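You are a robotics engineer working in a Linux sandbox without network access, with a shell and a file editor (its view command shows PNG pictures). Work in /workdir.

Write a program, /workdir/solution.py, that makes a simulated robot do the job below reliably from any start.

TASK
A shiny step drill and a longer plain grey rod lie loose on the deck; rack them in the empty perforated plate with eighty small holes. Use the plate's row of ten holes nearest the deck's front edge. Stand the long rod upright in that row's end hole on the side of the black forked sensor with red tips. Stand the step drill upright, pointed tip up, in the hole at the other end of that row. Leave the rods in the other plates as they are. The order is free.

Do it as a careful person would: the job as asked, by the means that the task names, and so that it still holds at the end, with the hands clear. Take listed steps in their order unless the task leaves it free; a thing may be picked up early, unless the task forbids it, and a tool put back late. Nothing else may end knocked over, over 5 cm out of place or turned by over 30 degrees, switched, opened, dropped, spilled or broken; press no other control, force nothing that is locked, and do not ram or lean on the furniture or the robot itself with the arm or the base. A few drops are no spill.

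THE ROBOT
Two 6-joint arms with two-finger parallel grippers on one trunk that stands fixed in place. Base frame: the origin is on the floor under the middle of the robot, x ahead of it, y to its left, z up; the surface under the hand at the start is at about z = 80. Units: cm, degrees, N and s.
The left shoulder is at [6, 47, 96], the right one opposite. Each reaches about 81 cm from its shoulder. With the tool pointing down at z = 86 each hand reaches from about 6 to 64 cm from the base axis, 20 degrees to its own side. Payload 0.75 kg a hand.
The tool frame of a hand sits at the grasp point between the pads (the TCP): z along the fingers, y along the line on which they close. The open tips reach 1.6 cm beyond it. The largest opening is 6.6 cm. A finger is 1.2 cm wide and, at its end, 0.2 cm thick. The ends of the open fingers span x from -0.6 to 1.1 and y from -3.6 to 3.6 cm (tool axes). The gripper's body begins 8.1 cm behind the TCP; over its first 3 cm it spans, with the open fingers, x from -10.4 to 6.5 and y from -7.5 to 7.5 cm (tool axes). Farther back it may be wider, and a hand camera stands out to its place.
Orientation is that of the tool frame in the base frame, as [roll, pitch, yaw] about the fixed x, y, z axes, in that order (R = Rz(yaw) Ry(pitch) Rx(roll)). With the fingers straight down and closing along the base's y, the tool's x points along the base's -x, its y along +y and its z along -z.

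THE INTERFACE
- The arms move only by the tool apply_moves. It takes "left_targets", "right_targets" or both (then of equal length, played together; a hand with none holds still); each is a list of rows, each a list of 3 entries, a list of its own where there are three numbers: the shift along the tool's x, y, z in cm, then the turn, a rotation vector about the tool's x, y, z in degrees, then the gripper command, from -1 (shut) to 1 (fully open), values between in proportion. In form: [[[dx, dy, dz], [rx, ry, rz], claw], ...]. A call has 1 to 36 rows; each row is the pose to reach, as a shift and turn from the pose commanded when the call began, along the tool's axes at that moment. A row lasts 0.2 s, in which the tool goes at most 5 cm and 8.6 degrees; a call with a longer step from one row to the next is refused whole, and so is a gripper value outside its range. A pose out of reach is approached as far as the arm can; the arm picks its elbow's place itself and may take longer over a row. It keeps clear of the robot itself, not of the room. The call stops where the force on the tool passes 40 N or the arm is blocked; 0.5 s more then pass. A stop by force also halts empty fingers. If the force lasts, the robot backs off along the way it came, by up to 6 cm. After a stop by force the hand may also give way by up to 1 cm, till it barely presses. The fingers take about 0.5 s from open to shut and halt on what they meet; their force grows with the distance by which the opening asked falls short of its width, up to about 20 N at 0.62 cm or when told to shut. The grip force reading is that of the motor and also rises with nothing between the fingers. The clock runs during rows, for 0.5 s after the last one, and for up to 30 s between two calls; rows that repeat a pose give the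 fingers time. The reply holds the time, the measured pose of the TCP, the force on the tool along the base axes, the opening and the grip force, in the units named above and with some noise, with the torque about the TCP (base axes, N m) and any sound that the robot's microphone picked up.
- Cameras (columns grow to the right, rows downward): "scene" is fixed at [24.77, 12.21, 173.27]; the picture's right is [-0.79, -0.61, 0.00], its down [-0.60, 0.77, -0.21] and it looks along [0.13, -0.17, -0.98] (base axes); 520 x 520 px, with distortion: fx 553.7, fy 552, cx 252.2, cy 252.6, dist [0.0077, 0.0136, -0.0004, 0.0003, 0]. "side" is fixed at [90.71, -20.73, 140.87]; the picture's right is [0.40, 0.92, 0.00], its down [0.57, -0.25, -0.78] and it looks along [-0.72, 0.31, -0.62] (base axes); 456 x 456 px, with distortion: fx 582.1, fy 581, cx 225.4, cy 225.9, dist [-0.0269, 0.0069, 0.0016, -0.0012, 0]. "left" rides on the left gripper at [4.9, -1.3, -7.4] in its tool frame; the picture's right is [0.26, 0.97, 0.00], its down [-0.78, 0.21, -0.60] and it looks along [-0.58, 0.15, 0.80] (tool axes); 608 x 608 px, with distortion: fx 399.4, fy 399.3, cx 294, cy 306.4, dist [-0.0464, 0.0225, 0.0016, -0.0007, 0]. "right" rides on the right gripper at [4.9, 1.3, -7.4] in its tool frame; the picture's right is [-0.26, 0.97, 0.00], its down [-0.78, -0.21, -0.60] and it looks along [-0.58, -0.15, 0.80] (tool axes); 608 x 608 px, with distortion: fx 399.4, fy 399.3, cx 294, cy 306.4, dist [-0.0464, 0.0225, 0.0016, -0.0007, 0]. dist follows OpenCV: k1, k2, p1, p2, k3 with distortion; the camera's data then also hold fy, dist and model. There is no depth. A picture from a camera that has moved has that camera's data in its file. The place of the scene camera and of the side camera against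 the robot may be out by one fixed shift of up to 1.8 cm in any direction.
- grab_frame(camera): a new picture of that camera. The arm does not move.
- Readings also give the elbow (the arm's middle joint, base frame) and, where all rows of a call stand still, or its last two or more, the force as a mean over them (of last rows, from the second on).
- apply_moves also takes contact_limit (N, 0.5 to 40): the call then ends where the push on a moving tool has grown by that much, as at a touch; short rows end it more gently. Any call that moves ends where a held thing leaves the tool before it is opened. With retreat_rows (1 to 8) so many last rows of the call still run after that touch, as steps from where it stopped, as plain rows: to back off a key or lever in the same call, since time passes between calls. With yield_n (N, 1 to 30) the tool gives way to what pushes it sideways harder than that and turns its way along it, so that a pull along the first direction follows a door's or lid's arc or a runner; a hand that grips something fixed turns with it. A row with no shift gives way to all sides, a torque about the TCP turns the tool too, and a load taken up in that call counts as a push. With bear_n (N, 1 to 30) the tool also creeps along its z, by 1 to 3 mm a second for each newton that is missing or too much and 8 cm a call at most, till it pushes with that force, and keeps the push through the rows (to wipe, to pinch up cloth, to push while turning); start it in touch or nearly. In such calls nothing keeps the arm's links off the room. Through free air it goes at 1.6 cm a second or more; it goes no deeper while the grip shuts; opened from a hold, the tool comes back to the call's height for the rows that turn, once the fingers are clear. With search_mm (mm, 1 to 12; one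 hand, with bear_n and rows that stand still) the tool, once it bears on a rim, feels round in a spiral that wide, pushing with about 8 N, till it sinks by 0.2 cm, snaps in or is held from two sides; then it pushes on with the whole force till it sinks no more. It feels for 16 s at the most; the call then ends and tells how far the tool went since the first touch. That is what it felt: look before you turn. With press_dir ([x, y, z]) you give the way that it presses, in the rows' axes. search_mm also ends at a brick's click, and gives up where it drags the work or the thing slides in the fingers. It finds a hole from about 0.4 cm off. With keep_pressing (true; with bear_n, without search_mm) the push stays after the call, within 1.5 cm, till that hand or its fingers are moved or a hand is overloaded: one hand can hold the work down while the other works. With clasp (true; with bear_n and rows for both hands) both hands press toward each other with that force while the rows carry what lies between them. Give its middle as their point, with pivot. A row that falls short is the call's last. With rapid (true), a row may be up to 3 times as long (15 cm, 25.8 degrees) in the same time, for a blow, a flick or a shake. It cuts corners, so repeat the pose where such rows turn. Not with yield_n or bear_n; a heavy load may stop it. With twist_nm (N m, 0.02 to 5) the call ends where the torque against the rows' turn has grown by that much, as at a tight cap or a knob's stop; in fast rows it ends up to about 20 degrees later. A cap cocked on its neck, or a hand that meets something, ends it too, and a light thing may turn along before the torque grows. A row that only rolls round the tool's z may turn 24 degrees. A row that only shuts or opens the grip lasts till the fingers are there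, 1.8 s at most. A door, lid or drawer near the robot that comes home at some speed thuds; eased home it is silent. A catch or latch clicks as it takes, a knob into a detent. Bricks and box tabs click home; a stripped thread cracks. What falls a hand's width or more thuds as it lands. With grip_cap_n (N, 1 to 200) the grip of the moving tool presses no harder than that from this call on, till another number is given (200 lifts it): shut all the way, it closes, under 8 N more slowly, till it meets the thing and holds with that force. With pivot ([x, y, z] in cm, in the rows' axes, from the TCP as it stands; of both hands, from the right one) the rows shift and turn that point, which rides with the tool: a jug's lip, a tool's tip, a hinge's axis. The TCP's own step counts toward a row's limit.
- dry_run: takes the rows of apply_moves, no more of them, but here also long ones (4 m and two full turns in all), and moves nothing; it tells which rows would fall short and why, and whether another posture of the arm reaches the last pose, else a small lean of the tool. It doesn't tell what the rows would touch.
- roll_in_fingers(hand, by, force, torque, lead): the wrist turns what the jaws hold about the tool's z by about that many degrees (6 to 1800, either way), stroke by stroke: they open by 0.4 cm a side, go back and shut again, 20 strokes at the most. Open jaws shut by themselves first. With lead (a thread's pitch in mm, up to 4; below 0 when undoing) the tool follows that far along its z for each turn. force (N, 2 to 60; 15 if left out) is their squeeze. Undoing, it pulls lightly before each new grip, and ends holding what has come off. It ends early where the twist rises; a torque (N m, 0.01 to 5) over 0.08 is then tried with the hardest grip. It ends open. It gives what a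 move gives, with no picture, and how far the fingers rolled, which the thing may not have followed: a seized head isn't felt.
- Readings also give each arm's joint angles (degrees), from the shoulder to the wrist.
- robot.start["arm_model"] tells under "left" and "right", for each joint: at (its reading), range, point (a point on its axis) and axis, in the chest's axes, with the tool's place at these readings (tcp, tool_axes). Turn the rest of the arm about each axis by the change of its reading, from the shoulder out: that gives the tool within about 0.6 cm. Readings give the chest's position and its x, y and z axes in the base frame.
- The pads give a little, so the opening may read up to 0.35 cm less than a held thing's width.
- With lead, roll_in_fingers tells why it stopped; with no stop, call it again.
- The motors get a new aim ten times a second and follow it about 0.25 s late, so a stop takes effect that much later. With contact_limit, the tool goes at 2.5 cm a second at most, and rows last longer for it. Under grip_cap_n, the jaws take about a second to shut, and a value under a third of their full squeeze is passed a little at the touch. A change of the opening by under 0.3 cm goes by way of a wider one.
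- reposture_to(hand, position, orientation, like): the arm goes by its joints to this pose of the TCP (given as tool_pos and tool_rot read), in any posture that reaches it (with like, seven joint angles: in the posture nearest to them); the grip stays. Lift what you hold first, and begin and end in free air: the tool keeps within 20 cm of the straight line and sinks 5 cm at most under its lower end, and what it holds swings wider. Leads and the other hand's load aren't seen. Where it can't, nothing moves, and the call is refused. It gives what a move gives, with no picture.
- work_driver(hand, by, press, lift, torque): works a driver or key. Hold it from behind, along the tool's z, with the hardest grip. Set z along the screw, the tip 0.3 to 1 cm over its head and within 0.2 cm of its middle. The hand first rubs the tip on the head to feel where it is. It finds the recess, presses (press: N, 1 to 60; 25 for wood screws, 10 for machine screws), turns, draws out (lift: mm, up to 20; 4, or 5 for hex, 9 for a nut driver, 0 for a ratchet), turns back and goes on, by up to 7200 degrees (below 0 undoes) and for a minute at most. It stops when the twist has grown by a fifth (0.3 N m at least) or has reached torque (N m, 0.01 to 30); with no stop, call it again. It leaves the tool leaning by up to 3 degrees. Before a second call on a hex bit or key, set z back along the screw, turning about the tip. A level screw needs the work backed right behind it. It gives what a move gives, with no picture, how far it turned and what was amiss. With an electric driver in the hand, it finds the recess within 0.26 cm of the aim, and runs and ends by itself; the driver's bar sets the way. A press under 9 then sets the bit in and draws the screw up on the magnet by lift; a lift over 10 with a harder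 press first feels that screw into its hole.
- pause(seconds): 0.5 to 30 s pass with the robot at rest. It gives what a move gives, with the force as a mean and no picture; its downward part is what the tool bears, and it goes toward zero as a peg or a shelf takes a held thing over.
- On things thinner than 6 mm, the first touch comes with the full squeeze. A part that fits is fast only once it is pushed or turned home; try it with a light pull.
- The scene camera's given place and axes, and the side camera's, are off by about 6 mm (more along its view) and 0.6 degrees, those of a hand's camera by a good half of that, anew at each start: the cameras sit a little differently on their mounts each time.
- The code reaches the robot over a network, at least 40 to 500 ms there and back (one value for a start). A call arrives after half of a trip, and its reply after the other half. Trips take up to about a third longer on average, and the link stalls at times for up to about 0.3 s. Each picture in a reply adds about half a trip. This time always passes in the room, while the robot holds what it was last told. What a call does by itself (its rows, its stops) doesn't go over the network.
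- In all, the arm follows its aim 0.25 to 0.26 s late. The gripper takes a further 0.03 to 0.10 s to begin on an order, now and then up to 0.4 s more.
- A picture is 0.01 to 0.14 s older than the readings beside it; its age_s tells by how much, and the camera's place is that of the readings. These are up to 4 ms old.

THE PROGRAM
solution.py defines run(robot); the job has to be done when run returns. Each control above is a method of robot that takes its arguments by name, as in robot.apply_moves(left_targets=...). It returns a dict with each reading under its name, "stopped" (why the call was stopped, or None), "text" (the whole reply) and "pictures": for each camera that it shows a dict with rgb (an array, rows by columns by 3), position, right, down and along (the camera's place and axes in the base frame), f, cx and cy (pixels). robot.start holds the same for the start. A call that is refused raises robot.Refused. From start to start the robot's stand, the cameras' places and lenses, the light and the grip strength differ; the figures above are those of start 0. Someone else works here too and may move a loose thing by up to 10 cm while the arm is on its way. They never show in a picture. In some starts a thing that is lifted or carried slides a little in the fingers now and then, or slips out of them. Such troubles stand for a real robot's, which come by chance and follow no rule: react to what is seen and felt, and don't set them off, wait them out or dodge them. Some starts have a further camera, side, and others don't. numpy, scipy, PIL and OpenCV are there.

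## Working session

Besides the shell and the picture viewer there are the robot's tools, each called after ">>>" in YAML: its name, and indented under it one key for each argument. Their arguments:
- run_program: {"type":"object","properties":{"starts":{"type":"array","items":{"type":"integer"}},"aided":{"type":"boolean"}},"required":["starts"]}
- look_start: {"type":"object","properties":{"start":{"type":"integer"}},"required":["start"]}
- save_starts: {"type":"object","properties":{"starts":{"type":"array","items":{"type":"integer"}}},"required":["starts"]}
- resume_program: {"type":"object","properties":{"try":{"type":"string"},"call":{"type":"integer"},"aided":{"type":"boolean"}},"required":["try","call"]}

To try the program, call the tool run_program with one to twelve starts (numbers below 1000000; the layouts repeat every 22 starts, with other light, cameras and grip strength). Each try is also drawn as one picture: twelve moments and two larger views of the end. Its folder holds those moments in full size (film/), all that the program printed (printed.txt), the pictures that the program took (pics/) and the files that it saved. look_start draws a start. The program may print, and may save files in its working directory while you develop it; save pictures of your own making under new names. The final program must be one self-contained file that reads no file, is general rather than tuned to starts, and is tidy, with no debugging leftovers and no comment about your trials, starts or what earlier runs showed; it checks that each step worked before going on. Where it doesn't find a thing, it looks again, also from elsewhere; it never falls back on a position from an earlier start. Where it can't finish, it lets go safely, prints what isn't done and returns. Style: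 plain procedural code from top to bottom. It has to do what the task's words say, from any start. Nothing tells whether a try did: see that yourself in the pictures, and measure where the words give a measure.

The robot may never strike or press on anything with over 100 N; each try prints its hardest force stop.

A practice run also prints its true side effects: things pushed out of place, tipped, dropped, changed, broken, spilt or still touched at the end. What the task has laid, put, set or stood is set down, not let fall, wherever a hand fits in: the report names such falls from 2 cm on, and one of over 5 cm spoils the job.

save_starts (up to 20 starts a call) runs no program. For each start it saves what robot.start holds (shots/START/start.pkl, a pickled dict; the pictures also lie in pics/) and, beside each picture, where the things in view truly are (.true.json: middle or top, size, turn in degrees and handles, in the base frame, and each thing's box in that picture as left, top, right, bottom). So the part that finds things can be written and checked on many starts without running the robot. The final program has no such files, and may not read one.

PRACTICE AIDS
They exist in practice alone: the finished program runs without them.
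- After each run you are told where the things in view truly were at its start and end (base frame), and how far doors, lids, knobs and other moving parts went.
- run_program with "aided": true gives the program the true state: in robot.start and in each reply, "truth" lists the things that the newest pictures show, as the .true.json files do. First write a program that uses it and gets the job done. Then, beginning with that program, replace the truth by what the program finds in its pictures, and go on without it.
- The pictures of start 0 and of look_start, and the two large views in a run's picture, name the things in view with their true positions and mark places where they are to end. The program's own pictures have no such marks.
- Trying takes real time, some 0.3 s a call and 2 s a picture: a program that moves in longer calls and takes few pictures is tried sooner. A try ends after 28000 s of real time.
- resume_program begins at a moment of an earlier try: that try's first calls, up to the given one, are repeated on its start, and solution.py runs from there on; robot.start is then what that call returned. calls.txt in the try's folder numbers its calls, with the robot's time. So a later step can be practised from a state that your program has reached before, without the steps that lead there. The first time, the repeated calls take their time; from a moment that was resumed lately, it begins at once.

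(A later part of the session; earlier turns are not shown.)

```bash
cd /workdir && cat src/j_*.py src/k_*.py dev/dbg.py dev/mk.sh dev/t17.py
```

```text
# ---------------------------------------------------------------- racking

def true_view(hand, plate):
    """The hand's picture with the camera's true pose, and whether the plate in it has told that pose."""
    cam, arm = look(hand), S[hand]
    known = arm["error"] is not None
    guess = shifted(cam, arm["error"]) if known else cam
    true = located(guess, plate, 0.8 if known else 2.0)
    if true:
        arm["error"] = np.r_[turn_of(true["axes"].T @ cam["axes"]), true["at"] - cam["at"]]
    return dict(true or guess, given=cam, located=true is not None)


def true_point(hand, view, offset):
    """Where a point of the tool truly is, by the true pose of its camera."""
    p, R = pose(hand)
    return view["at"] + (p + R @ offset - view["given"]["at"]) @ view["given"]["axes"].T @ view["axes"]


def sight(hand, plate, hold):
    """The held piece over the plate, as both hands' cameras show it."""
    own, side = true_view(hand, plate), true_view(OTHER[hand], plate)
    rod = measure_rod([own, side], own["at"] + hold["foot"] @ own["axes"], hold["axis"] @ own["axes"],
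                      true_point(hand, own, GRIP_POINT), PLATE_Z)
    rod["tcp"] = true_point(hand, own, np.zeros(3))
    rod["sure"] = rod["clear"] > 0.3 and all(S[name]["error"] is not None for name in OTHER)
    if rod["sure"]:
        hold.update(in_camera(own, rod))
    note_rod(hand, rod, own, side)  #DBG
    return rod


def come_down_to(hand, shift, rotvec):
    """A small move that ends on the way down, so that each joint trails its command alike each time."""
    J = forward(hand, joints(hand))[2]
    rising = np.linalg.solve(J, [0, 0, 1.0, 0, 0, 0])
    sense = np.r_[1, np.sign(J[2, 1]), np.sign(rising[2:])]
    goal, detour = np.r_[shift, rotvec], J @ (0.7 * rising + SLACK * sense)
    n = int(np.clip(max(np.linalg.norm(rotvec) / 3, np.linalg.norm(shift)), 3, 20))
    way = [(goal + detour) * k / n for k in range(1, n + 1)]
    way += [goal + detour * part for part in (1, 0.85, 0.7, 0.55, 0.4, 0.28, 0.17, 0.08, 0)]
    play(hand, [(step[:3], step[3:]) for step in way])


def line_up(hand, plate, hole, azimuth, hold):
    """Brings the foot just over the hole, tipped so that its low edge goes in first; the piece, or None."""
    aim, tipped = hole - 0.06 * heading(azimuth), turn(TIP * heading(azimuth + 90)) @ UP
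    end_seen = False
    for step in range(9):
        rod = sight(hand, plate, hold)
        if not holding(hand):
            return None
        if not rod["sure"]:
            nudge(hand, (0.8 if step % 2 == 0 else -0.5) * UP + 0.4 * heading(azimuth + 120 * step))
            continue
        end_seen = end_seen or rod["end seen"]
        miss, twist = aim - rod["foot"], np.degrees(np.cross(rod["axis"], tipped))
        off = np.linalg.norm(miss[:2])
        if end_seen and off < 0.06 + 0.005 * step and np.linalg.norm(twist) < 2.2 and -1.3 < miss[2] < 0:
            return rod
        if joints(hand)[2] < 28:
            twist[2] -= 4 * SIDE[hand]
        height = 0.8 if end_seen and off < 0.6 and np.linalg.norm(twist) < 4 else 1.8
        come_down_to(hand, miss + height * UP + (turn(twist) - np.eye(3)) @ (rod["tcp"] - rod["foot"]), twist)
    return None


def enter(hand, plate, hole, hold, rod):
    """Lowers the foot onto the hole and bears on it lightly; the piece if its foot has gone in, else None."""
    nudge(hand, (PLATE_Z - 0.35 - rod["foot"][2]) * UP, speed=0.3)
    for pushes_left in (2, 1, 0):
        rod = sight(hand, plate, hold)
        depth, miss = PLATE_Z - rod["foot"][2], (hole - rod["foot"]) * [1, 1, 0]
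        if not holding(hand) or np.linalg.norm(miss) > 0.17 + 0.15 * max(depth, 0):
            return None
        if depth > 0.35:
            return rod
        if pushes_left:
            nudge(hand, 0.6 * miss - 0.4 * UP, speed=0.12)
    return None


def sink(hand, plate, hole, hold):
    """Rights the piece by bringing the grip over the hole on the way down; returns the depth reached."""
    depth, stalls = 0, 0
    for _ in range(12):
        own = true_view(hand, plate)
        grip = own["at"] + (hold["foot"] + hold["free"] * hold["axis"]) @ own["axes"]
        reached = PLATE_Z + hold["free"] - grip[2]
        stalls, depth = stalls + 1 if reached < depth + 0.12 else 0, reached
        note("sink %s depth %.2f %s" % (grip - hole, depth, own["located"]), hand)  #DBG
        if depth > HOLE_DEPTH - 0.15 or stalls > (1 if depth > HOLE_DEPTH - 0.5 else 2) or not holding(hand):
            break
        miss = (hole - grip) * [1, 1, 0]
        aside = np.clip(0.7 * miss, -0.25, 0.25) * (np.linalg.norm(miss) > 0.08)
        nudge(hand, aside - np.clip(HOLE_DEPTH + 0.1 - depth, 0.3, 0.55) * UP, speed=0.15)
    return depth


def stands(hand, plate, hole):
    """Whether both hands' cameras show an upright piece in the hole."""
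    views = [true_view(name, plate) for name in (hand, OTHER[hand])]
    clear = [find_flanks(view, hole, UP, (0.3, 2.0), (0.1, 0.15))["clear"] for view in views]
    note("stands %s" % np.round(clear, 2))  #DBG
    return min(clear) > 0.3 and np.mean(clear) > 0.5


def stand_in_hole(hand, plate, azimuth, watch, hold):
    """Carries the held piece to its hole, stands it there and lets go; tells whether it stands."""
    hole = end_hole(plate, hand)
    S[hand]["error"] = S[OTHER[hand]]["error"] = None
    S["hole"], S["az"] = hole, azimuth  #DBG
    p, R = racking(hole, azimuth, hold["free"] + 3.2)
    travel(hand, p - 15 * heading(azimuth) + 2 * UP, R)
    note("staged", hand)  #DBG
    if not holding(hand):
        return False
    set_claw(OTHER[hand], 6.6)
    travel(OTHER[hand], *watch)
    travel(hand, p, R, 1.5)
    note("hover", hand)  #DBG
    done = False
    for _ in range(6):
        rod = holding(hand) and line_up(hand, plate, hole, azimuth, hold)
        if rod and enter(hand, plate, hole, hold, rod) and sink(hand, plate, hole, hold) > 1.2 and holding(hand):
            set_claw(hand, 3.0)
        if not holding(hand):
            set_claw(hand, 4.0)
            nudge(hand, 4.5 * UP - 6 * heading(azimuth), speed=0.8)
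            done = stands(hand, plate, hole)
            break
        rise = p[2] - pose(hand)[0][2]
        nudge(hand, np.clip(rise, 1.0, 6.0) * UP, speed=0.5)
    here, R = pose(hand)
    travel(hand, (here - 9 * heading(azimuth)) * [1, 1, 0] + (p[2] + 4) * UP, R)
    park(OTHER[hand])
    return done


# ---------------------------------------------------------------- the job

def rack(kind, hand, plate):
    """Racks one piece in the end hole on this hand's side; returns what went wrong, or None."""
    azimuth, watch = stations(hand, plate, end_hole(plate, hand))
    if watch is None:
        return "its hole is out of reach"
    offset = LENGTH[kind] / 2 - FOOT_TO_GRIP[kind]
    for _ in range(9):
        bar = search_deck(kind, hand, plate)
        note("%s az %.0f bar %s" % (kind, azimuth, bar and (bar["middle"], round(bearing(bar["to_foot"])))))  #DBG
        if bar is None:
            return "it is seen neither on the deck nor in its hole"
        ends = [bar["to_foot"]] if kind == "drill" else sorted([bar["to_foot"], -bar["to_foot"]], key=lambda v: -v[0])
        ends = [v for v in ends if can_pick(hand, plate, bar["middle"] + offset * v, v, PICK_LEAN)]
        if not ends:
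            if not lay_better(kind, hand, plate, bar):
                return "it lies where no hand can take it"
            continue
        park(OTHER[hand])
        if pick_up(kind, hand, plate, bar["middle"], ends[0], PICK_LEAN, offset):
            hold = measure_hold(kind, hand)
            if hold and stand_in_hole(hand, plate, azimuth, watch, hold):
                return None
            put_back(hand, plate)
    return "it would not go into its hole"


def put_back(hand, plate):
    if holding(hand):
        note("put back")  #DBG
        lay_down(hand, resting_place(plate, hand), heading(10 * SIDE[hand]), PICK_LEAN)


def run(robot):
    robot = Spy(robot)  #DBG
    S.update(robot=robot, now=robot.start)
    read_arm_models(robot.start)
    plate, side = find_plate()
    note("plate %s %s" % (plate and (plate["corner"], round(bearing(plate["axes"][0]), 1)), side))  #DBG
    if side is None:
        print("Nothing is racked: the", "sensor" if plate else "empty plate", "was not found.")
        return
    for kind, hand in (("drill", OTHER[side]), ("rod", side)):
        trouble = rack(kind, hand, plate)
        print(f"The {kind} is not racked: {trouble}." if trouble else f"The {kind} stands in its hole.")
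    for hand in OTHER:
        park(hand)
    dump()  #DBG

import pickle, time
np.set_printoptions(precision=2,suppress=True,linewidth=170)
LOG=[]
class Spy:
    def __init__(s,r): s.r=r; s.start=r.start; s.Refused=r.Refused
    def __getattr__(s,n):
        f=getattr(s.r,n)
        def g(**k):
            r=f(**k)
            LOG.append((n,k,{a:b for a,b in r.items() if a not in ('pictures','text')})); return r
        return g
NOTES=[]
def note(text,hand=None):
    r=S['now']
    if hand: text+=' | %s F%s gap %s q%s'%(r[hand+'_tool_pos'],np.round(r[hand+'_wrist_force']).astype(int),r[hand+'_finger_gap'],np.round(joints(hand)).astype(int))
    NOTES.append('%3d %5.1f %s'%(len(LOG),r['clock'],' '.join(text.replace('array','').split()))); open('notes.txt','a').write(NOTES[-1]+'\n')
def note_rod(hand,rod,own,side):
    fw=heading(S['az']); A=np.array([fw,np.cross(UP,fw),UP])
    note('  foot %s lean %s free %.2f clear %.2f %s n%s/%s elbow %.0f'%(A@(rod['foot']-S['hole']),np.round(np.degrees(A@rod['axis'])[:2],1),rod['free'],rod['clear'],S.pop('dbg',''),own.get('matched'),side.get('matched'),joints(hand)[2]))
def dump(): pickle.dump(LOG,open('log.pkl','wb'))
cd /workdir
cat src/[a-k]_*.py dev/dbg.py > dev/core.py
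cat src/[a-k]_*.py | grep -v '#DBG' > dev/final.py
if [ "$1" = final ]; then cp dev/final.py solution.py; else cp dev/core.py solution.py; fi
python3 -c "import solution"; python3 -m pyflakes dev/final.py 2>/dev/null
import sys,time; sys.path.insert(0,'/workdir/dev')
from lib import load,truth
from core import *
np.set_printoptions(precision=1,suppress=True,linewidth=200)
read_arm_models(load(0))
for y0 in (0,-5,-10):
  for e in ([0,0,0],[1.5,1.5,0],[1.5,-1.5,0],[2.5,2.5,0],[2.5,-2.5,0]):
    plate={'corner':np.array([56.43,-7.2+y0,89])+e,'axes':turn([0,0,0.85]).T}; o=''
    for hand in ('right','left'):
        h=end_hole(plate,hand); az,w=stations(hand,plate,h)
        if w is None: o+=' %s None'%hand; continue
        p,R=w; c=p+R@LENS[OTHER[hand]]
        o+=' %s az %.0f el %.0f room %.1f view az %.0f d %.0f el %.0f'%(hand,az,inverse(hand,*racking(h,az,6,TIP))[2],headroom(plate,*racking(h,az,2.5,TIP)),bearing(h-c),np.linalg.norm(h-c),inverse(OTHER[hand],p,R)[2])
    print(y0,e,o)
```

>>> run_program:
  starts: [0,1,2]

```text
start 0: the program ran to its end; ended at 196 s after 134 calls; force stops 0; side effects: none; picture: runs/012_start0/film.png
truly, at the start (base frame, cm): long carbide rod middle [30.6, 10.0, 80.5], turned -90.0 degrees; plate D row 1 hole 1 top [56.2, 8.3, 86.5], turned -89.0 degrees; step drill middle [32.4, -8.0, 80.5], turned -90.0 degrees; plate D row 1 hole 10 top [56.4, -7.2, 86.5], turned -89.0 degrees; eighty-hole perforated plate middle [62.4, 0.6, 87.6], turned -89.0 degrees; jaws drawer middle [40.2, 23.5, 68.7], slid to 0.0 (shut 0.0, open 42.0); green start button middle [48.6, -38.5, 85.0], slid to -0.0 (shut 0.0, open 0.4)
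truly, at the end (base frame, cm): long carbide rod middle [61.7, 8.6, 89.5], turned 92.0 degrees; plate D row 1 hole 1 top [56.2, 8.2, 86.5], turned -89.0 degrees; step drill middle [56.4, -7.2, 90.6], turned 77.0 degrees; plate D row 1 hole 10 top [56.4, -7.2, 86.5], turned -89.0 degrees; green start button middle [48.6, -38.5, 85.0], slid to -0.0 (shut 0.0, open 0.4); black stop button middle [48.6, -43.5, 85.0], slid to -0.0 (shut 0.0, open 0.4); blue count clear button middle [48.6, -48.5, 85.0], slid to -0.0 (shut 0.0, open 0.4); cell light switch middle [48.2, -55.6, 85.2], turned to 90.0 degrees (shut 0.0, open 90.0); jaws drawer middle [40.2, 23.5, 68.7], slid to 0.0 (shut 0.0, open 42.0)
truly, parts that move: jaws drawer slides from 0 (shut) to 420 (open) mm: 0 at the start, 0 to 0 on the way, 0 at the end; green start button slides from 0 (shut) to 4 (open) mm: -0 at the start, -0 to -0 on the way, -0 at the end; black stop button slides from 0 (shut) to 4 (open) mm: -0 at the start, -0 to -0 on the way, -0 at the end; blue count clear button slides from 0 (shut) to 4 (open) mm: -0 at the start, -0 to -0 on the way, -0 at the end; collets drawer slides from 0 (shut) to 420 (open) mm: 0 at the start, 0 to 0 on the way, 0 at the end; narrow cupboard door turns from 0 (shut) to 100 (open) degrees: 0 at the start, 0 to 0 on the way, 0 at the end; console emergency stop slides from 0 (shut) to 8 (open) mm: 0 at the start, 0 to 0 on the way, 0 at the end; cell light switch turns from 0 (shut) to 90 (open) degrees: 90 at the start, 90 to 90 on the way, 90 at the end
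The drill stands in its hole.
The rod is not racked: it is seen neither on the deck nor in its hole.

start 1: the program ran to its end; ended at 1628 s after 1684 calls; force stops 0; side effects: none; picture: runs/012_start1/film.png
truly, at the start (base frame, cm): long carbide rod middle [30.6, 0.0, 80.5], turned -90.0 degrees; plate D row 1 hole 1 top [56.2, -1.8, 86.5], turned -89.0 degrees; step drill middle [32.4, -18.0, 80.5], turned -90.0 degrees; plate D row 1 hole 10 top [56.4, -17.2, 86.5], turned -89.0 degrees; eighty-hole perforated plate middle [62.4, -9.4, 87.6], turned -89.0 degrees; jaws drawer middle [40.2, 13.5, 68.7], slid to 0.0 (shut 0.0, open 42.0); green start button middle [48.6, -48.5, 85.0], slid to -0.0 (shut 0.0, open 0.4)
truly, at the end (base frame, cm): long carbide rod middle [56.2, -1.7, 92.4], turned 81.0 degrees; plate D row 1 hole 1 top [56.2, -1.7, 86.5], turned -89.0 degrees; step drill middle [36.1, -17.6, 80.6], turned -100.0 degrees; plate D row 1 hole 10 top [56.4, -17.2, 86.5], turned -89.0 degrees; green start button middle [48.6, -48.5, 85.0], slid to -0.0 (shut 0.0, open 0.4); black stop button middle [48.6, -53.5, 85.0], slid to -0.0 (shut 0.0, open 0.4); blue count clear button middle [48.6, -58.5, 85.0], slid to -0.0 (shut 0.0, open 0.4)
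truly, parts that move: jaws drawer slides from 0 (shut) to 420 (open) mm: 0 at the start, 0 to 0 on the way, 0 at the end; green start button slides from 0 (shut) to 4 (open) mm: -0 at the start, -0 to -0 on the way, -0 at the end; black stop button slides from 0 (shut) to 4 (open) mm: -0 at the start, -0 to -0 on the way, -0 at the end; console emergency stop slides from 0 (shut) to 8 (open) mm: 0 at the start, 0 to 0 on the way, 0 at the end; cell light switch turns from 0 (shut) to 90 (open) degrees: 90 at the start, 90 to 90 on the way, 90 at the end; collets drawer slides from 0 (shut) to 420 (open) mm: 0 at the start, 0 to 0 on the way, 0 at the end; blue count clear button slides from 0 (shut) to 4 (open) mm: -0 at the start, -0 to -0 on the way, -0 at the end
The drill is not racked: it would not go into its hole.
The rod stands in its hole.

start 2: the program ran to its end; ended at 190 s after 124 calls; force stops 0; side effects: none; picture: runs/012_start2/film.png
truly, at the start (base frame, cm): long carbide rod middle [30.6, 5.0, 80.5], turned -90.0 degrees; plate D row 1 hole 1 top [56.2, 3.2, 86.5], turned -89.0 degrees; step drill middle [32.4, -13.0, 80.5], turned -90.0 degrees; plate D row 1 hole 10 top [56.4, -12.2, 86.5], turned -89.0 degrees; green start button middle [48.6, -43.5, 85.0], slid to -0.0 (shut 0.0, open 0.4); eighty-hole perforated plate middle [62.4, -4.4, 87.6], turned -89.0 degrees; black stop button middle [48.6, -48.5, 85.0], slid to -0.0 (shut 0.0, open 0.4); jaws drawer middle [40.2, 18.5, 68.7], slid to 0.0 (shut 0.0, open 42.0)
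truly, at the end (base frame, cm): long carbide rod middle [56.2, 3.3, 92.4], turned 70.0 degrees; plate D row 1 hole 1 top [56.2, 3.2, 86.5], turned -89.0 degrees; step drill middle [56.4, -12.2, 90.6], turned 28.0 degrees; plate D row 1 hole 10 top [56.4, -12.2, 86.5], turned -89.0 degrees; green start button middle [48.6, -43.5, 85.0], slid to -0.0 (shut 0.0, open 0.4); black stop button middle [48.6, -48.5, 85.0], slid to -0.0 (shut 0.0, open 0.4); console emergency stop middle [46.9, -65.0, 93.5], slid to 0.0 (shut 0.0, open 0.8); cell light switch middle [48.1, -60.6, 85.2], turned to 90.0 degrees (shut 0.0, open 90.0); jaws drawer middle [40.2, 18.5, 68.7], slid to 0.0 (shut 0.0, open 42.0)
truly, parts that move: green start button slides from 0 (shut) to 4 (open) mm: -0 at the start, -0 to -0 on the way, -0 at the end; black stop button slides from 0 (shut) to 4 (open) mm: -0 at the start, -0 to -0 on the way, -0 at the end; jaws drawer slides from 0 (shut) to 420 (open) mm: 0 at the start, 0 to 0 on the way, 0 at the end; collets drawer slides from 0 (shut) to 420 (open) mm: 0 at the start, 0 to 0 on the way, 0 at the end; console emergency stop slides from 0 (shut) to 8 (open) mm: 0 at the start, 0 to 0 on the way, 0 at the end; cell light switch turns from 0 (shut) to 90 (open) degrees: 90 at the start, 90 to 90 on the way, 90 at the end
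The drill stands in its hole.
The rod stands in its hole.
```

```bash
cd /workdir && cat runs/012_start0/notes.txt | cut -c1-200
```

```text
  0   0.0 plate (([56.36, -7.51, 89. ]), 1.2) left
  3   4.0 drill az -23 bar (([ 33.22, -10.5 , 80.12]), -5)
  6  10.8 pick look 11 (([33.35, -8.39, 80.29]), -3, 'L8.1 f8.1')
  8  12.3 pick look 6 (([33.25, -8.32, 80.36]), -4, 'L8.1 f10.0')
 11  18.2 touch 0.60 | [31.77, -8.03, 81.81] F[-2 -4 0] gap 3.63 q[ 68 30 102 -42 46 -79]
 12  19.9 shut | [31.77, -8.03, 81.82] F[-2 -4 0] gap 1.02 q[ 68 30 102 -42 46 -79]
 13  22.7 lifted | [31.63, -8.39, 91.22] F[ 1 1 -11] gap 1.02 q[ 68 20 97 -34 60 -92]
 14  22.7 hold [ 3.93 -0.21 4.32] [-0.87 -0.02 -0.48] free 4.82 clear 1.00 end 0.02 0.78
 17  31.4 staged | [41.84, -1.28, 100.86] F[1 5 5] gap 1.02 q[ 69 47 46 -61 90 95]
 20  39.6 hover | [55.42, -7.13, 97.42] F[-19 -25 -2] gap 1.02 q[ 54 53 40 -59 78 86]
 22  39.6 foot [-0.8 -0.04 2.43] lean [2.2 1.3] free 4.78 clear 0.58 end 0.00 0.78 n27/67 elbow 40
 25  43.2 foot [-0.02 0.03 1.49] lean [ 4.4 -0.3] free 4.83 clear 0.72 end 0.00 0.82 n32/67 elbow 41
 28  46.8 foot [-0.02 0.1 1.45] lean [ 4.4 -0.5] free 4.78 clear 0.72 end 0.02 0.82 n33/67 elbow 41
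 31  50.5 foot [-0.09 -0. 0.98] lean [3.4 0.2] free 4.83 clear 0.74 end 0.00 0.75 n32/67 elbow 41
 34  52.9 foot [-0.04 -0.07 -0.15] lean [3.8 0. ] free 4.81 clear 0.71 n34/66 elbow 43
 37  55.1 foot [-0.05 -0.05 -0.64] lean [4.3 0. ] free 4.80 clear 0.72 n33/66 elbow 43
 38  55.1 sink [ 0.28 -0.17 4.1 ] depth 0.70 True | [56.29, -7.58, 94.38] F[2 5 5] gap 1.02 q[ 53 54 43 -58 74 89]
 40  57.6 sink [ 0.3 -0.16 3.53] depth 1.26 True | [56.3, -7.57, 93.8] F[3 6 5] gap 1.02 q[ 53 54 43 -58 74 90]
 42  59.5 sink [ 0.26 -0.15 3.15] depth 1.64 True | [56.29, -7.57, 93.44] F[-4 -7 4] gap 1.02 q[ 53 54 44 -58 73 90]
 44  61.4 sink [ 0.2 -0.14 2.93] depth 1.87 True | [56.25, -7.56, 93.18] F[3 3 6] gap 1.02 q[ 53 54 44 -59 73 91]
 46  63.3 sink [ 0.1 -0.11 2.35] depth 2.45 True | [56.14, -7.53, 92.62] F[5 4 7] gap 1.02 q[ 53 55 45 -59 73 92]
 51  69.8 stands [0.58 1. ]
 58  86.2 rod az -11 bar (([27.98, 9.89, 79.95]), -3)
 61  93.0 pick look 11 (([30.56, 11.51, 80.11]), 1, 'L11.5 f1.0')
 63  94.5 pick look 6 (([30.83, 11.59, 80.34]), 0, 'L11.6 f1.1')
 66 100.8 touch -0.10 | [30.98, 11.43, 81.09] F[-2 4 -1] gap 3.61 q[ 67 26 112 -47 40 -77]
 67 102.4 shut | [30.94, 11.44, 81.08] F[-1 0 0] gap 1.02 q[ 67 26 112 -46 40 -77]
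 68 105.2 lifted | [30.71, 11.66, 90.74] F[ 0 1 -11] gap 1.02 q[ 67 14 107 -35 54 -93]
 69 105.2 hold [4.94 0.1 4.01] [-0.87 0. -0.49] free 5.56 clear 1.00 end -0.02 0.81
 71 113.0 staged | [40.46, 10.84, 100.67] F[ 5 -12 -4] gap 1.02 q[ 62 9 108 -74 44 100]
 75 122.0 hover | [55.16, 8.09, 98.91] F[-12 12 1] gap 1.03 q[ 48 29 81 -66 34 83]
 77 122.0 foot [-0.53 -2.31 4.62] lean [0.1 0.5] free 5.60 clear 0.63 end 0.00 0.71 n23/63 elbow 81
 80 125.7 foot [ 0.28 -0.02 1.24] lean [5.6 0.6] free 6.72 clear 0.63 end 0.00 0.75 n32/64 elbow 81
 83 129.3 foot [ 0.09 -0.13 0.69] lean [2.3 0. ] free 6.73 clear 0.61 n35/63 elbow 83
 86 133.0 foot [-0.03 0.18 0.4 ] lean [ 3.4 -0.6] free 7.23 clear 0.56 end -0.50 0.60 n37/62 elbow 82
 89 136.6 foot [-0. -0.03 0.69] lean [3.3 0.2] free 7.22 clear 0.58 n35/65 elbow 80
 92 138.8 foot [ 0.14 0.09 -0.36] lean [ 1.5 -0.7] free 7.23 clear 0.59 n42/65 elbow 81
 93 138.8 sink [ 0.31 -0.05 6.85] depth 0.39 True | [56.67, 10.05, 95.67] F[ 1 -3 5] gap 1.03 q[ 44 31 81 -57 32 74]
 95 141.3 sink [0.2 0.09 6.27] depth 0.97 True | [56.56, 10.22, 95.08] F[ 3 -4 4] gap 1.03 q[ 44 32 82 -59 32 76]
 97 143.2 sink [0.13 0.11 5.84] depth 1.40 True | [56.5, 10.25, 94.66] F[ 2 -2 4] gap 1.03 q[ 44 32 82 -60 31 77]
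 99 145.2 sink [ 0.02 -0.02 5.52] depth 1.72 False | [56.41, 10.15, 94.32] F[ 1 -1 6] gap 1.03 q[ 44 32 82 -61 31 79]
101 147.1 sink [ 0.12 -0.1 5.49] depth 1.74 False | [56.49, 10.08, 94.29] F[-1 -2 9] gap 1.03 q[ 44 32 83 -63 31 80]
103 149.0 sink [ 0.2 -0.02 5.46] depth 1.78 False | [56.57, 10.11, 94.28] F[ 6 -6 11] gap 1.03 q[ 44 32 83 -65 30 82]
105 150.9 sink [ 0.27 -0. 5.46] depth 1.77 False | [56.63, 10.17, 94.24] F[ 8 -8 12] gap 1.03 q[ 44 32 84 -66 30 84]
110 158.1 stands [0.19 0.28]
133 194.5 rod az -11 bar None
```

```bash
cd /workdir && head -50 runs/012_start1/notes.txt | cut -c1-200; echo ...; cat runs/012_start2/notes.txt | cut -c1-200
```

```text
  0   0.0 plate (([ 57.6 , -16.89, 89. ]), 0.8) left
  3   4.9 drill az -23 bar (([ 31.4 , -16.63, 81.53]), 0)
  7  12.9 pick look 11 (([ 31.34, -17.56, 81.2 ]), -1, 'L8.4 f5.4')
  9  14.7 pick look 6 (([ 31.46, -17.81, 81.13]), -1, 'L8.5 f5.8')
 12  21.8 touch -0.67 | [30.11, -17.76, 81.31] F[0 1 0] gap 3.62 q[ 64 18 126 -54 34 -70]
 13  23.5 shut | [30.01, -17.85, 81.29] F[ 0 0 -1] gap 0.97 q[ 64 18 126 -52 35 -72]
 14  26.4 lifted | [29.77, -18.32, 91.14] F[ 2 1 -11] gap 0.97 q[ 64 4 121 -36 50 -93]
 15  26.4 hold [ 4.64 -0.1 3.17] [-0.87 0.01 -0.5 ] free 4.88 clear 1.00 end 0.02 0.79
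 18  35.7 staged | [43.1, -10.55, 100.66] F[0 2 4] gap 0.97 q[ 64 28 79 -62 79 105]
 21  44.1 hover | [56.72, -16.65, 97.63] F[-13 -13 0] gap 0.97 q[ 47 36 72 -64 64 96]
 23  44.1 foot [-0.24 -0.06 2.35] lean [-0.3 0.7] free 5.55 clear 0.44 end 0.00 0.51 nNone/78 elbow 72
 26  46.0 foot [-0.33 0.12 2.43] lean [-0.5 0.9] free 6.06 clear 0.46 end 0.00 0.58 nNone/78 elbow 71
 29  47.9 foot [-0.43 0.31 2.53] lean [-0.7 1.1] free 5.53 clear 0.44 end 0.00 0.56 nNone/79 elbow 70
 32  49.8 foot [-0.32 0.11 2.48] lean [-0.9 1.4] free 5.44 clear 0.46 end 0.00 0.58 nNone/78 elbow 70
 35  51.8 foot [-0.33 0.14 2.45] lean [-1. 1.5] free 5.43 clear 0.48 end 0.00 0.61 nNone/77 elbow 70
 38  53.7 foot [-0.36 0.19 2.48] lean [-1. 1.9] free 5.91 clear 0.46 end 0.00 0.59 nNone/78 elbow 70
 41  55.7 foot [-0.28 0.01 2.4 ] lean [-0.3 1. ] free 5.46 clear 0.47 end 0.00 0.60 nNone/79 elbow 70
 44  57.6 foot [-0.26 0.01 2.39] lean [-1. 2.1] free 5.72 clear 0.45 end 0.00 0.60 nNone/76 elbow 70
 47  59.5 foot [-0.35 0.18 2.44] lean [-1.1 1.7] free 5.93 clear 0.47 end 0.00 0.58 nNone/78 elbow 70
 51  62.8 foot [-0.12 -0.3 2.25] lean [-1.5 2.9] free 6.12 clear 0.47 end -1.32 0.54 nNone/76 elbow 69
 54  64.7 foot [-0.31 0.09 4.52] lean [-1.2 2.4] free 4.69 clear 0.40 end -0.02 0.69 nNone/77 elbow 68
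 57  66.7 foot [-0.33 0.17 4.77] lean [-1.5 3. ] free 4.71 clear 0.35 end 0.00 0.77 nNone/76 elbow 68
 60  68.6 foot [-0.33 0.13 4.93] lean [-1.6 3.5] free 4.74 clear 0.37 end 0.00 0.80 nNone/77 elbow 68
 63  70.5 foot [-0.34 0.14 4.96] lean [-1.3 3.2] free 4.75 clear 0.37 end 0.00 0.80 nNone/75 elbow 68
 66  72.5 foot [-0.42 0.28 5.12] lean [-1.1 3.3] free 5.39 clear 0.30 end 0.00 0.78 nNone/74 elbow 66
 69  74.4 foot [-0.28 -0.05 4.34] lean [-1. 3.4] free 5.43 clear 0.36 end -0.04 0.73 nNone/74 elbow 67
 72  76.3 foot [-0.31 0.05 4.84] lean [-1.4 3.7] free 5.27 clear 0.32 end 0.00 0.77 nNone/75 elbow 67
 75  78.3 foot [-0.49 0.25 5.04] lean [1.7 2.5] free 5.53 clear 0.24 end 0.00 0.75 nNone/75 elbow 66
 79  81.6 foot [-0.2 -0.17 6.25] lean [-1.6 3.9] free 4.90 clear 0.18 end 0.00 0.74 nNone/73 elbow 66
 82  83.5 foot [ 1.16 -0.1 4.84] lean [-1.5 2.2] free 7.29 clear 0.21 end -1.60 0.81 nNone/74 elbow 64
 85  85.4 foot [ 1.23 -0.07 7.53] lean [-3. 3.9] free 4.85 clear 0.27 end -1.14 0.37 nNone/75 elbow 64
 88  87.4 foot [ 1.03 -0.07 7.03] lean [-1.6 1.6] free 5.60 clear 0.34 end -0.74 0.48 nNone/76 elbow 64
 91  89.3 foot [ 1.07 -0.04 6.32] lean [-1.7 1.6] free 6.33 clear 0.29 end -1.48 0.56 nNone/76 elbow 64
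 94  91.2 foot [1.12 0. 7.18] lean [-1.9 1.9] free 6.32 clear 0.28 end -1.48 0.56 nNone/75 elbow 63
 97  93.2 foot [ 0.94 -0.17 6.35] lean [-1.3 1.6] free 6.33 clear 0.29 end -1.46 0.72 nNone/75 elbow 64
100  95.1 foot [ 1.06 -0.01 8.49] lean [-1.5 1.8] free 4.81 clear 0.29 end -1.24 0.46 nNone/74 elbow 63
103  97.0 foot [1.26 0.03 7.24] lean [-3.9 1.7] free 6.35 clear 0.24 end 0.00 0.72 nNone/73 elbow 63
107 100.3 foot [ 0.85 -0.18 9.44] lean [-1.4 2.3] free 4.84 clear 0.28 end 0.02 0.10 nNone/74 elbow 62
110 102.3 foot [ 1. -0.03 10.48] lean [-2.3 3.9] free 4.84 clear 0.31 end -0.02 0.11 nNone/73 elbow 60
113 104.3 foot [ 1.15 -0.06 10.83] lean [-3.3 4.1] free 4.88 clear 0.30 end -0.04 0.13 nNone/73 elbow 60
116 106.2 foot [ 0.96 -0.01 10.9 ] lean [-2. 2.7] free 4.84 clear 0.28 end -0.10 0.13 nNone/74 elbow 60
119 108.2 foot [ 1.2 0. 10.96] lean [-15.7 3.7] free 4.88 clear 0.19 end -0.06 0.14 nNone/75 elbow 60
122 110.1 foot [ 1.18 -0.08 11.88] lean [-3.1 3.8] free 4.85 clear 0.33 end 0.04 0.14 nNone/75 elbow 58
125 112.1 foot [ 0.97 -0.24 10.89] lean [-2.7 4.3] free 4.88 clear 0.33 end 0.12 0.13 nNone/74 elbow 60
128 114.0 foot [ 1.1 -0.03 11.64] lean [-2.5 3.3] free 4.84 clear 0.34 end -0.06 0.12 nNone/76 elbow 58
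131 115.9 foot [ 1.2 -0.14 11.77] lean [-3.4 4. ] free 4.84 clear 0.32 end 0.00 0.11 nNone/75 elbow 58
135 119.3 foot [ 1.04 -0.24 12.57] lean [-15.5 4.6] free 4.87 clear 0.27 end 0.00 0.13 nNone/75 elbow 57
138 121.2 foot [ 0.89 0. 13.84] lean [-2.6 3.4] free 4.83 clear 0.28 end -0.64 0.34 nNone/75 elbow 55
141 123.1 foot [ 0.96 -0.01 13.3 ] lean [-2.8 3.2] free 5.57 clear 0.31 end 0.04 0.59 nNone/76 elbow 55
144 125.0 foot [ 0.89 -0.19 13.34] lean [-2.8 3.7] free 5.56 clear 0.32 end 0.02 0.58 nNone/76 elbow 54
...
  0   0.0 plate (([ 55.75, -11.54, 89. ]), 0.7) left
  3   4.4 drill az -23 bar (([ 34.08, -13.91, 82.13]), 4)
  6  11.6 pick look 11 (([ 33.51, -14.02, 81.6 ]), 6, 'L8.6 f7.8')
  8  13.2 pick look 6 (([ 33.02, -13.34, 81.42]), 8, 'L8.6 f8.2')
 11  19.9 touch -0.33 | [31.74, -13.53, 81.94] F[-2 -3 0] gap 3.59 q[ 64 21 119 -50 33 -82]
 12  21.6 shut | [31.74, -13.59, 81.92] F[-1 -5 0] gap 1.0 q[ 64 21 119 -50 33 -82]
 13  24.5 lifted | [31.49, -13.83, 91.63] F[ 1 0 -11] gap 1.0 q[ 64 8 113 -34 48 -103]
 14  24.5 hold [4.14 0.11 2.92] [-0.89 0.01 -0.46] free 4.33 clear 1.00 end 0.00 0.79
 17  34.1 staged | [41.33, -5.16, 100.1] F[1 4 4] gap 1.0 q[ 68 38 64 -61 86 102]
 20  42.4 hover | [54.59, -11.25, 97.07] F[-14 -16 0] gap 1.0 q[ 52 42 61 -62 71 95]
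 22  42.4 foot [-0.68 -0.17 1.67] lean [-0. -5.5] free 4.32 clear 0.65 end 0.00 0.74 n24/71 elbow 61
 25  46.2 foot [0. 0.52 2.1 ] lean [ 3.2 -0.2] free 4.53 clear 0.83 end 0.00 0.77 n24/71 elbow 48
 28  50.0 foot [-0.12 -0.09 0.41] lean [2.9 0.5] free 4.51 clear 0.89 n27/70 elbow 52
 31  53.8 foot [-0.07 0.17 1.03] lean [ 5. -0.4] free 4.54 clear 0.91 end 0.00 0.81 n29/71 elbow 50
 34  57.6 foot [-0.07 -0.09 0.56] lean [4.3 0.1] free 4.49 clear 0.92 n27/71 elbow 51
 37  61.5 foot [-0.1 0. 0.84] lean [4.8 0. ] free 4.51 clear 0.90 n28/71 elbow 50
 40  63.9 foot [-0.07 0.03 0.03] lean [ 5.3 -0.4] free 4.52 clear 0.90 n30/70 elbow 52
 43  66.3 foot [-0.03 0.05 -0.45] lean [ 5.4 -0.3] free 4.51 clear 0.91 n29/70 elbow 52
 44  66.3 sink [ 0.37 -0.14 4.02] depth 0.49 True | [56.1, -11.33, 95.17] F[-2 0 4] gap 1.0 q[ 50 47 52 -54 74 82]
 46  69.3 sink [ 0.3 -0.2 3.44] depth 1.07 True | [56.01, -11.39, 94.55] F[8 9 4] gap 1.0 q[ 50 47 53 -54 73 84]
 48  71.5 sink [ 0.24 -0.19 3.26] depth 1.25 True | [55.97, -11.38, 94.36] F[4 4 5] gap 1.0 q[ 50 47 54 -54 73 85]
 50  73.5 sink [ 0.1 -0.16 2.86] depth 1.65 True | [55.84, -11.37, 93.97] F[5 4 6] gap 1.0 q[ 50 47 54 -55 72 86]
 52  75.6 sink [ 0.02 -0.12 2.26] depth 2.25 True | [55.78, -11.29, 93.35] F[4 3 4] gap 1.0 q[ 50 48 54 -55 72 86]
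 54  77.5 sink [ 0.02 -0.09 2.08] depth 2.43 True | [55.78, -11.27, 93.17] F[4 3 6] gap 1.0 q[ 50 48 55 -55 72 86]
 59  84.0 stands [0.81 1. ]
 66 100.6 rod az -11 bar (([28.64, 5.75, 79.81]), -2)
 69 107.9 pick look 11 (([30.7 , 7.73, 80.12]), 2, 'L11.5 f1.1')
 71 109.6 pick look 6 (([31.03, 7.55, 80.34]), 3, 'L11.6 f1.2')
 74 116.2 touch 0.06 | [31.18, 7.58, 81.25] F[-2 8 0] gap 3.59 q[ 69 31 101 -42 46 -78]
 75 117.8 shut | [31.19, 7.55, 81.26] F[0 0 1] gap 1.04 q[ 69 31 101 -42 46 -78]
 76 120.7 lifted | [30.95, 7.85, 90.64] F[ 0 3 -12] gap 1.04 q[ 69 21 96 -34 59 -91]
 77 120.7 hold [ 4.84 -0.17 4.53] [-0.84 -0. -0.55] free 5.76 clear 1.00 end -0.04 0.81
 79 128.7 staged | [40.05, 6.75, 101.14] F[ 7 -18 -3] gap 1.04 q[ 65 15 100 -72 48 98]
 83 138.3 hover | [54.75, 4.21, 99.27] F[-9 10 0] gap 1.04 q[ 51 34 72 -63 38 80]
 85 138.3 foot [-0.77 -2.11 3.9 ] lean [-5.2 1. ] free 6.68 clear 0.67 end 0.00 0.80 n23/67 elbow 72
 88 142.1 foot [0.49 0.12 2.4 ] lean [ 2.5 -0.2] free 6.77 clear 0.81 end 0.00 0.75 n32/66 elbow 63
 91 146.0 foot [0.13 0.14 0.69] lean [ 2.6 -0.5] free 6.79 clear 0.80 n43/68 elbow 64
 94 149.9 foot [0.02 0.05 0.75] lean [ 3.7 -0.2] free 6.84 clear 0.72 n42/67 elbow 61
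 97 153.7 foot [-0.17 0.08 0.61] lean [5. 0.1] free 6.81 clear 0.72 n44/63 elbow 60
100 157.6 foot [ 0.05 -0.01 1.21] lean [ 4.5 -0.1] free 6.58 clear 0.81 end 0.02 0.65 n42/67 elbow 60
103 161.4 foot [-0.01 -0.01 0.81] lean [ 3.8 -0.1] free 6.62 clear 0.78 n44/65 elbow 61
106 163.9 foot [-0.12 -0.09 -0.32] lean [ 5.8 -0. ] free 6.60 clear 0.79 n47/66 elbow 62
109 166.3 foot [-0.12 -0.07 -0.67] lean [6.8 0.3] free 6.58 clear 0.79 n46/65 elbow 62
110 166.3 sink [ 0.66 -0.16 5.86] depth 0.72 True | [56.87, 5.2, 94.79] F[ 1 -2 5] gap 1.04 q[ 47 40 62 -38 42 56]
112 169.4 sink [0.58 0.01 5.12] depth 1.46 True | [56.81, 5.4, 94.06] F[ 8 -8 5] gap 1.04 q[ 46 40 64 -38 41 57]
114 171.6 sink [0.4 0.09 4.51] depth 2.07 True | [56.66, 5.5, 93.44] F[ 9 -10 4] gap 1.04 q[ 47 40 65 -40 41 58]
116 173.7 sink [0.19 0.12 3.95] depth 2.63 True | [56.48, 5.58, 92.91] F[ 6 -6 4] gap 1.04 q[ 47 40 66 -40 40 60]
121 180.3 stands [0.89 0.77]
```

```bash
cd /workdir && ls runs/012_start0/pics | grep png | tr '\n' ' '; echo; ls runs/012_start1/pics | grep png | head -20 | tr '\n' ' '; cat dev/lib.py dev/mont.py
```

```text
000_left.png 000_right.png 000_scene.png 000_side.png 003_right.png 007_right.png 009_right.png 017_right.png 026_right.png 027_left.png 030_right.png 031_left.png 033_right.png 034_left.png 037_right.png 038_left.png 040_right.png 041_left.png 043_right.png 044_left.png 046_right.png 048_right.png 050_right.png 053_right.png 055_right.png 060_right.png 061_left.png 071_left.png 075_left.png 077_left.png 085_left.png 094_left.png 095_right.png 098_left.png 099_right.png 101_left.png 102_right.png 105_left.png 106_right.png 108_left.png 109_right.png 111_left.png 112_right.png 113_left.png 116_left.png 118_left.png 120_left.png 122_left.png 125_left.png 127_left.png 132_left.png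 133_right.png 140_left.png 142_left.png 144_left.png 147_left.png 150_right.png 153_right.png 157_right.png 159_right.png 
000_left.png 000_right.png 000_scene.png 000_side.png 003_right.png 009_right.png 011_right.png 019_right.png 028_right.png 029_left.png 032_right.png 033_left.png 035_right.png 036_left.png 038_right.png 039_left.png 042_right.png 043_left.png 045_right.png 046_left.png import numpy as np, cv2, pickle, json, glob
from scipy.spatial.transform import Rotation as Rot
from scipy.optimize import least_squares
def load(s): return pickle.load(open(f'/workdir/shots/{s}/start.pkl','rb'))
def truth(s):
    T={}
    for f in glob.glob(f'/workdir/shots/{s}/pics/*.true.json'):
        for t in json.load(open(f))['things']: T[t['name']]=t
    return T
def loadpic(path):
    p=json.load(open(path.replace('.png','.json'))); p={k:(np.array(v,float) if isinstance(v,list) else v) for k,v in p.items()}
    p['rgb']=cv2.imread(path)[:,:,::-1].copy(); return p
def K(p): return np.array([[p['f'],0,p['cx']],[0,p['fy'],p['cy']],[0,0,1.]])
def axes(p):
    M=np.array([p['right'],p['down'],p['along']],float); u,_,v=np.linalg.svd(M); return u@v
def proj(p,X):
    X=np.asarray(X,float); c=(X-p['position'])@axes(p).T
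    x=c[...,0]/c[...,2]; y=c[...,1]/c[...,2]; k1,k2,p1,p2,k3=p['dist']; r=x*x+y*y; g=1+r*(k1+r*(k2+r*k3))
    return np.stack([p['f']*(x*g+2*p1*x*y+p2*(r+2*x*x))+p['cx'],p['fy']*(y*g+p1*(r+2*y*y)+2*p2*x*y)+p['cy']],-1)
def rays(p,uv):
    n=cv2.undistortPoints(np.asarray(uv,float).reshape(-1,1,2),K(p),np.asarray(p['dist'],float)).reshape(-1,2)
    d=np.c_[n,np.ones(len(n))]@axes(p); return d/np.linalg.norm(d,axis=1,keepdims=True)
def ortho(p,z,x0,x1,y0,y1,res):
    xs=np.arange(x1,x0,-res); ys=np.arange(y1,y0,-res)
    X,Y=np.meshgrid(xs,ys,indexing='ij'); uv=proj(p,np.stack([X,Y,0*X+z],-1)).astype(np.float32)
    return cv2.remap(p['rgb'],uv[...,0],uv[...,1],cv2.INTER_CUBIC)
def tri(ps,uvs):
    A=np.zeros((3,3)); b=np.zeros(3)
    for p,uv in zip(ps,uvs):
        d=rays(p,uv)[0]; M=np.eye(3)-np.outer(d,d); A+=M; b+=M@p['position']
    return np.linalg.solve(A,b)
def fk(m,q,allpts=False):
    R=np.eye(3); t=np.zeros(3); pts=[]
    for a,p,ax,qq in zip(m['at'],m['point'],m['axis'],q):
        p=np.array(p); pts.append(R@p+t+[0,0,96])
        Ri=Rot.from_rotvec(np.radians(qq-a)*np.array(ax)).as_matrix()
        t=t+R@(p-Ri@p); R=R@Ri
    P=R@np.array(m['tcp'])+t+[0,0,96]; RR=R@np.array(m['tool_axes']).T
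    return (P,RR,pts) if allpts else (P,RR)
def ik(m,P,R,q0):
    lo,hi=np.array(m['range']).T.copy(); lo[2]=-1e-3; hi[2]=1e-3
    def f(q):
        p,r=fk(m,q); return np.r_[p-P,30*Rot.from_matrix(r@R.T).as_rotvec()]
    r=least_squares(f,np.clip(q0,lo+1e-4,hi-1e-4),bounds=(lo,hi),x_scale=30.); return r.x,np.linalg.norm(r.fun)
import sys, cv2, numpy as np
def mont(files, out, cols=3, size=None):
    ims=[cv2.imread(f) if isinstance(f,str) else f for f in files]
    if size: ims=[cv2.resize(i,(size,int(size*i.shape[0]/i.shape[1])),interpolation=cv2.INTER_AREA if size<i.shape[1] else cv2.INTER_CUBIC) for i in ims]
    h=max(i.shape[0] for i in ims); w=max(i.shape[1] for i in ims)
    rows=(len(ims)+cols-1)//cols
    M=np.zeros((rows*h,cols*w,3),np.uint8)
    for k,i in enumerate(ims):
        r,c=divmod(k,cols); M[r*h:r*h+i.shape[0],c*w:c*w+i.shape[1]]=i
    cv2.imwrite(out,M)
if __name__=='__main__':
    mont(sys.argv[4:],sys.argv[1],int(sys.argv[2]),int(sys.argv[3]) or None)
```

```bash
cd /workdir && P=runs/012_start0/pics; python3 dev/mont.py /tmp/m.png 4 380 $P/094_left.png $P/098_left.png $P/105_left.png $P/111_left.png $P/095_right.png $P/099_right.png $P/106_right.png $P/112_right.png $P/116_left.png $P/120_left.png $P/127_left.png $P/132_left.png
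```

```text
(no output)
```

View /tmp/m.png

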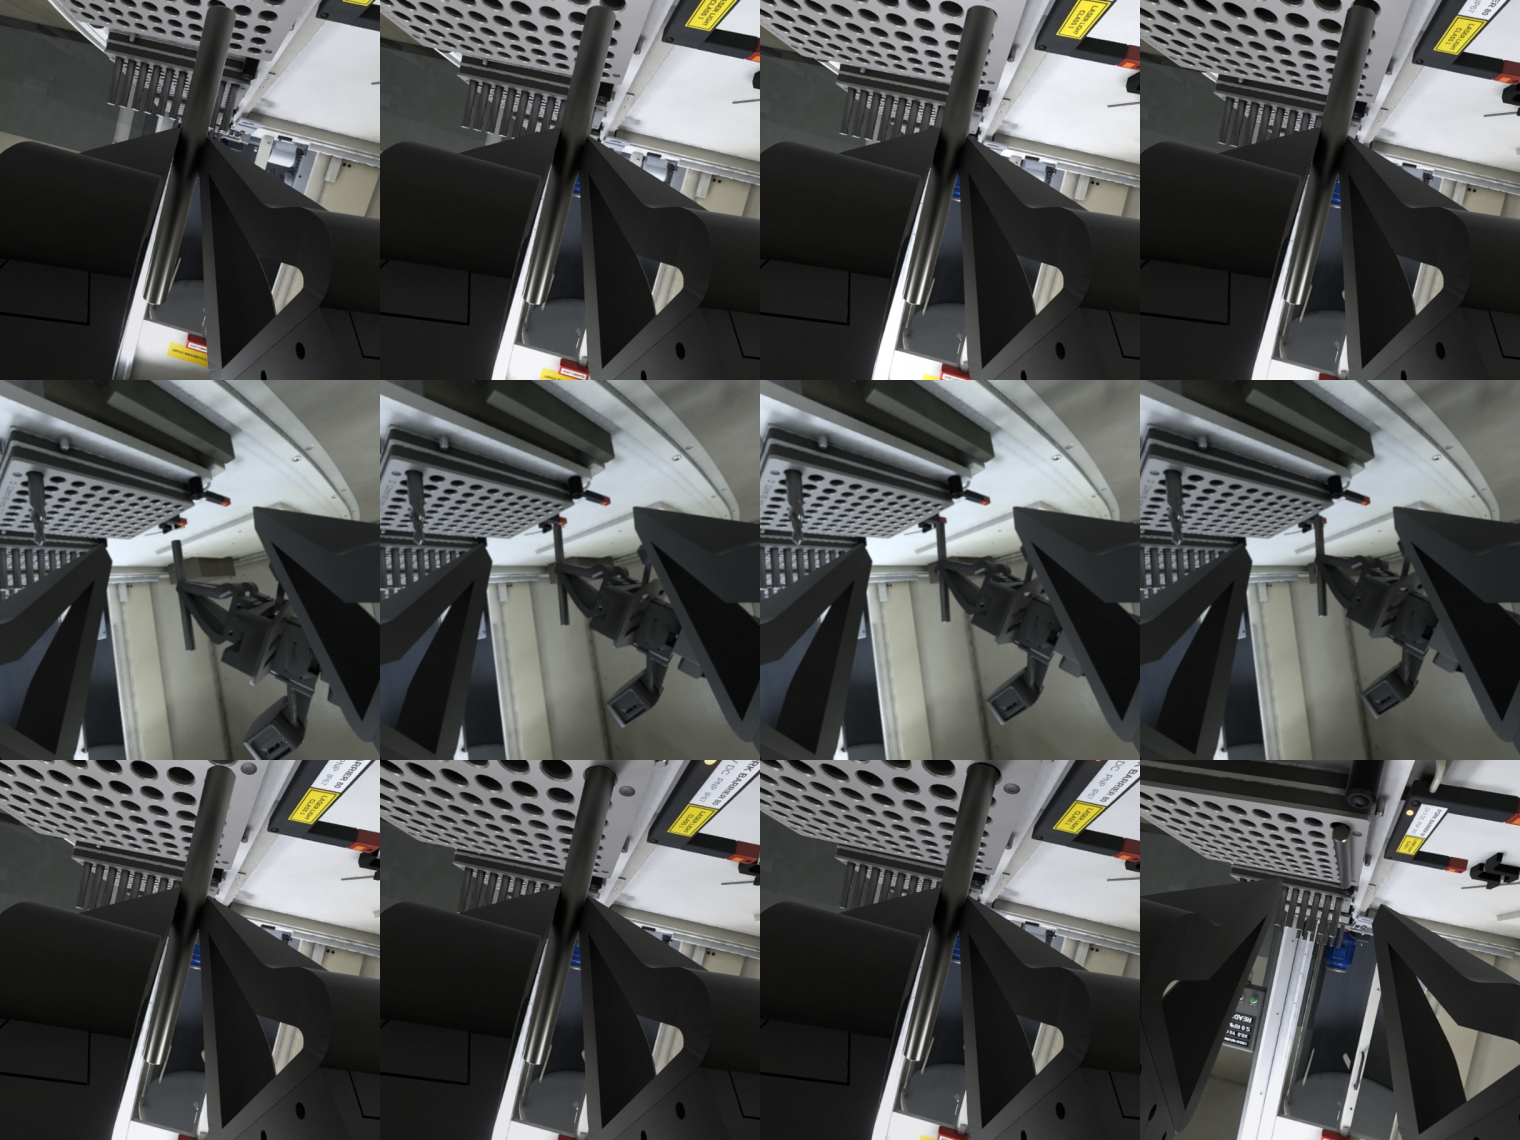

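```bash
cd /workdir && P=runs/012_start1/pics; Q=runs/012_start2/pics; ls $Q | grep png | tr '\n' ' '; python3 dev/mont.py /tmp/m.png 3 500 $P/019_right.png $P/028_right.png $P/029_left.png $Q/017_right.png $Q/030_right.png $Q/031_left.png
```

```text
000_left.png 000_right.png 000_scene.png 000_side.png 003_right.png 007_right.png 009_right.png 017_right.png 026_right.png 027_left.png 030_right.png 031_left.png 033_right.png 034_left.png 037_right.png 038_left.png 040_right.png 041_left.png 044_right.png 045_left.png 047_right.png 048_left.png 050_right.png 052_left.png 053_right.png 055_right.png 058_right.png 060_right.png 062_right.png 065_right.png 070_right.png 071_left.png 080_left.png 084_left.png 086_left.png 094_left.png 103_left.png 104_right.png 107_left.png 108_right.png 110_left.png 111_right.png 114_left.png 115_right.png 117_left.png 118_right.png 120_left.png 121_right.png 124_left.png 125_right.png 127_left.png 128_right.png 130_left.png 132_right.png 133_left.png 135_left.png 137_left.png 139_left.png 144_left.png 145_right.png 
```

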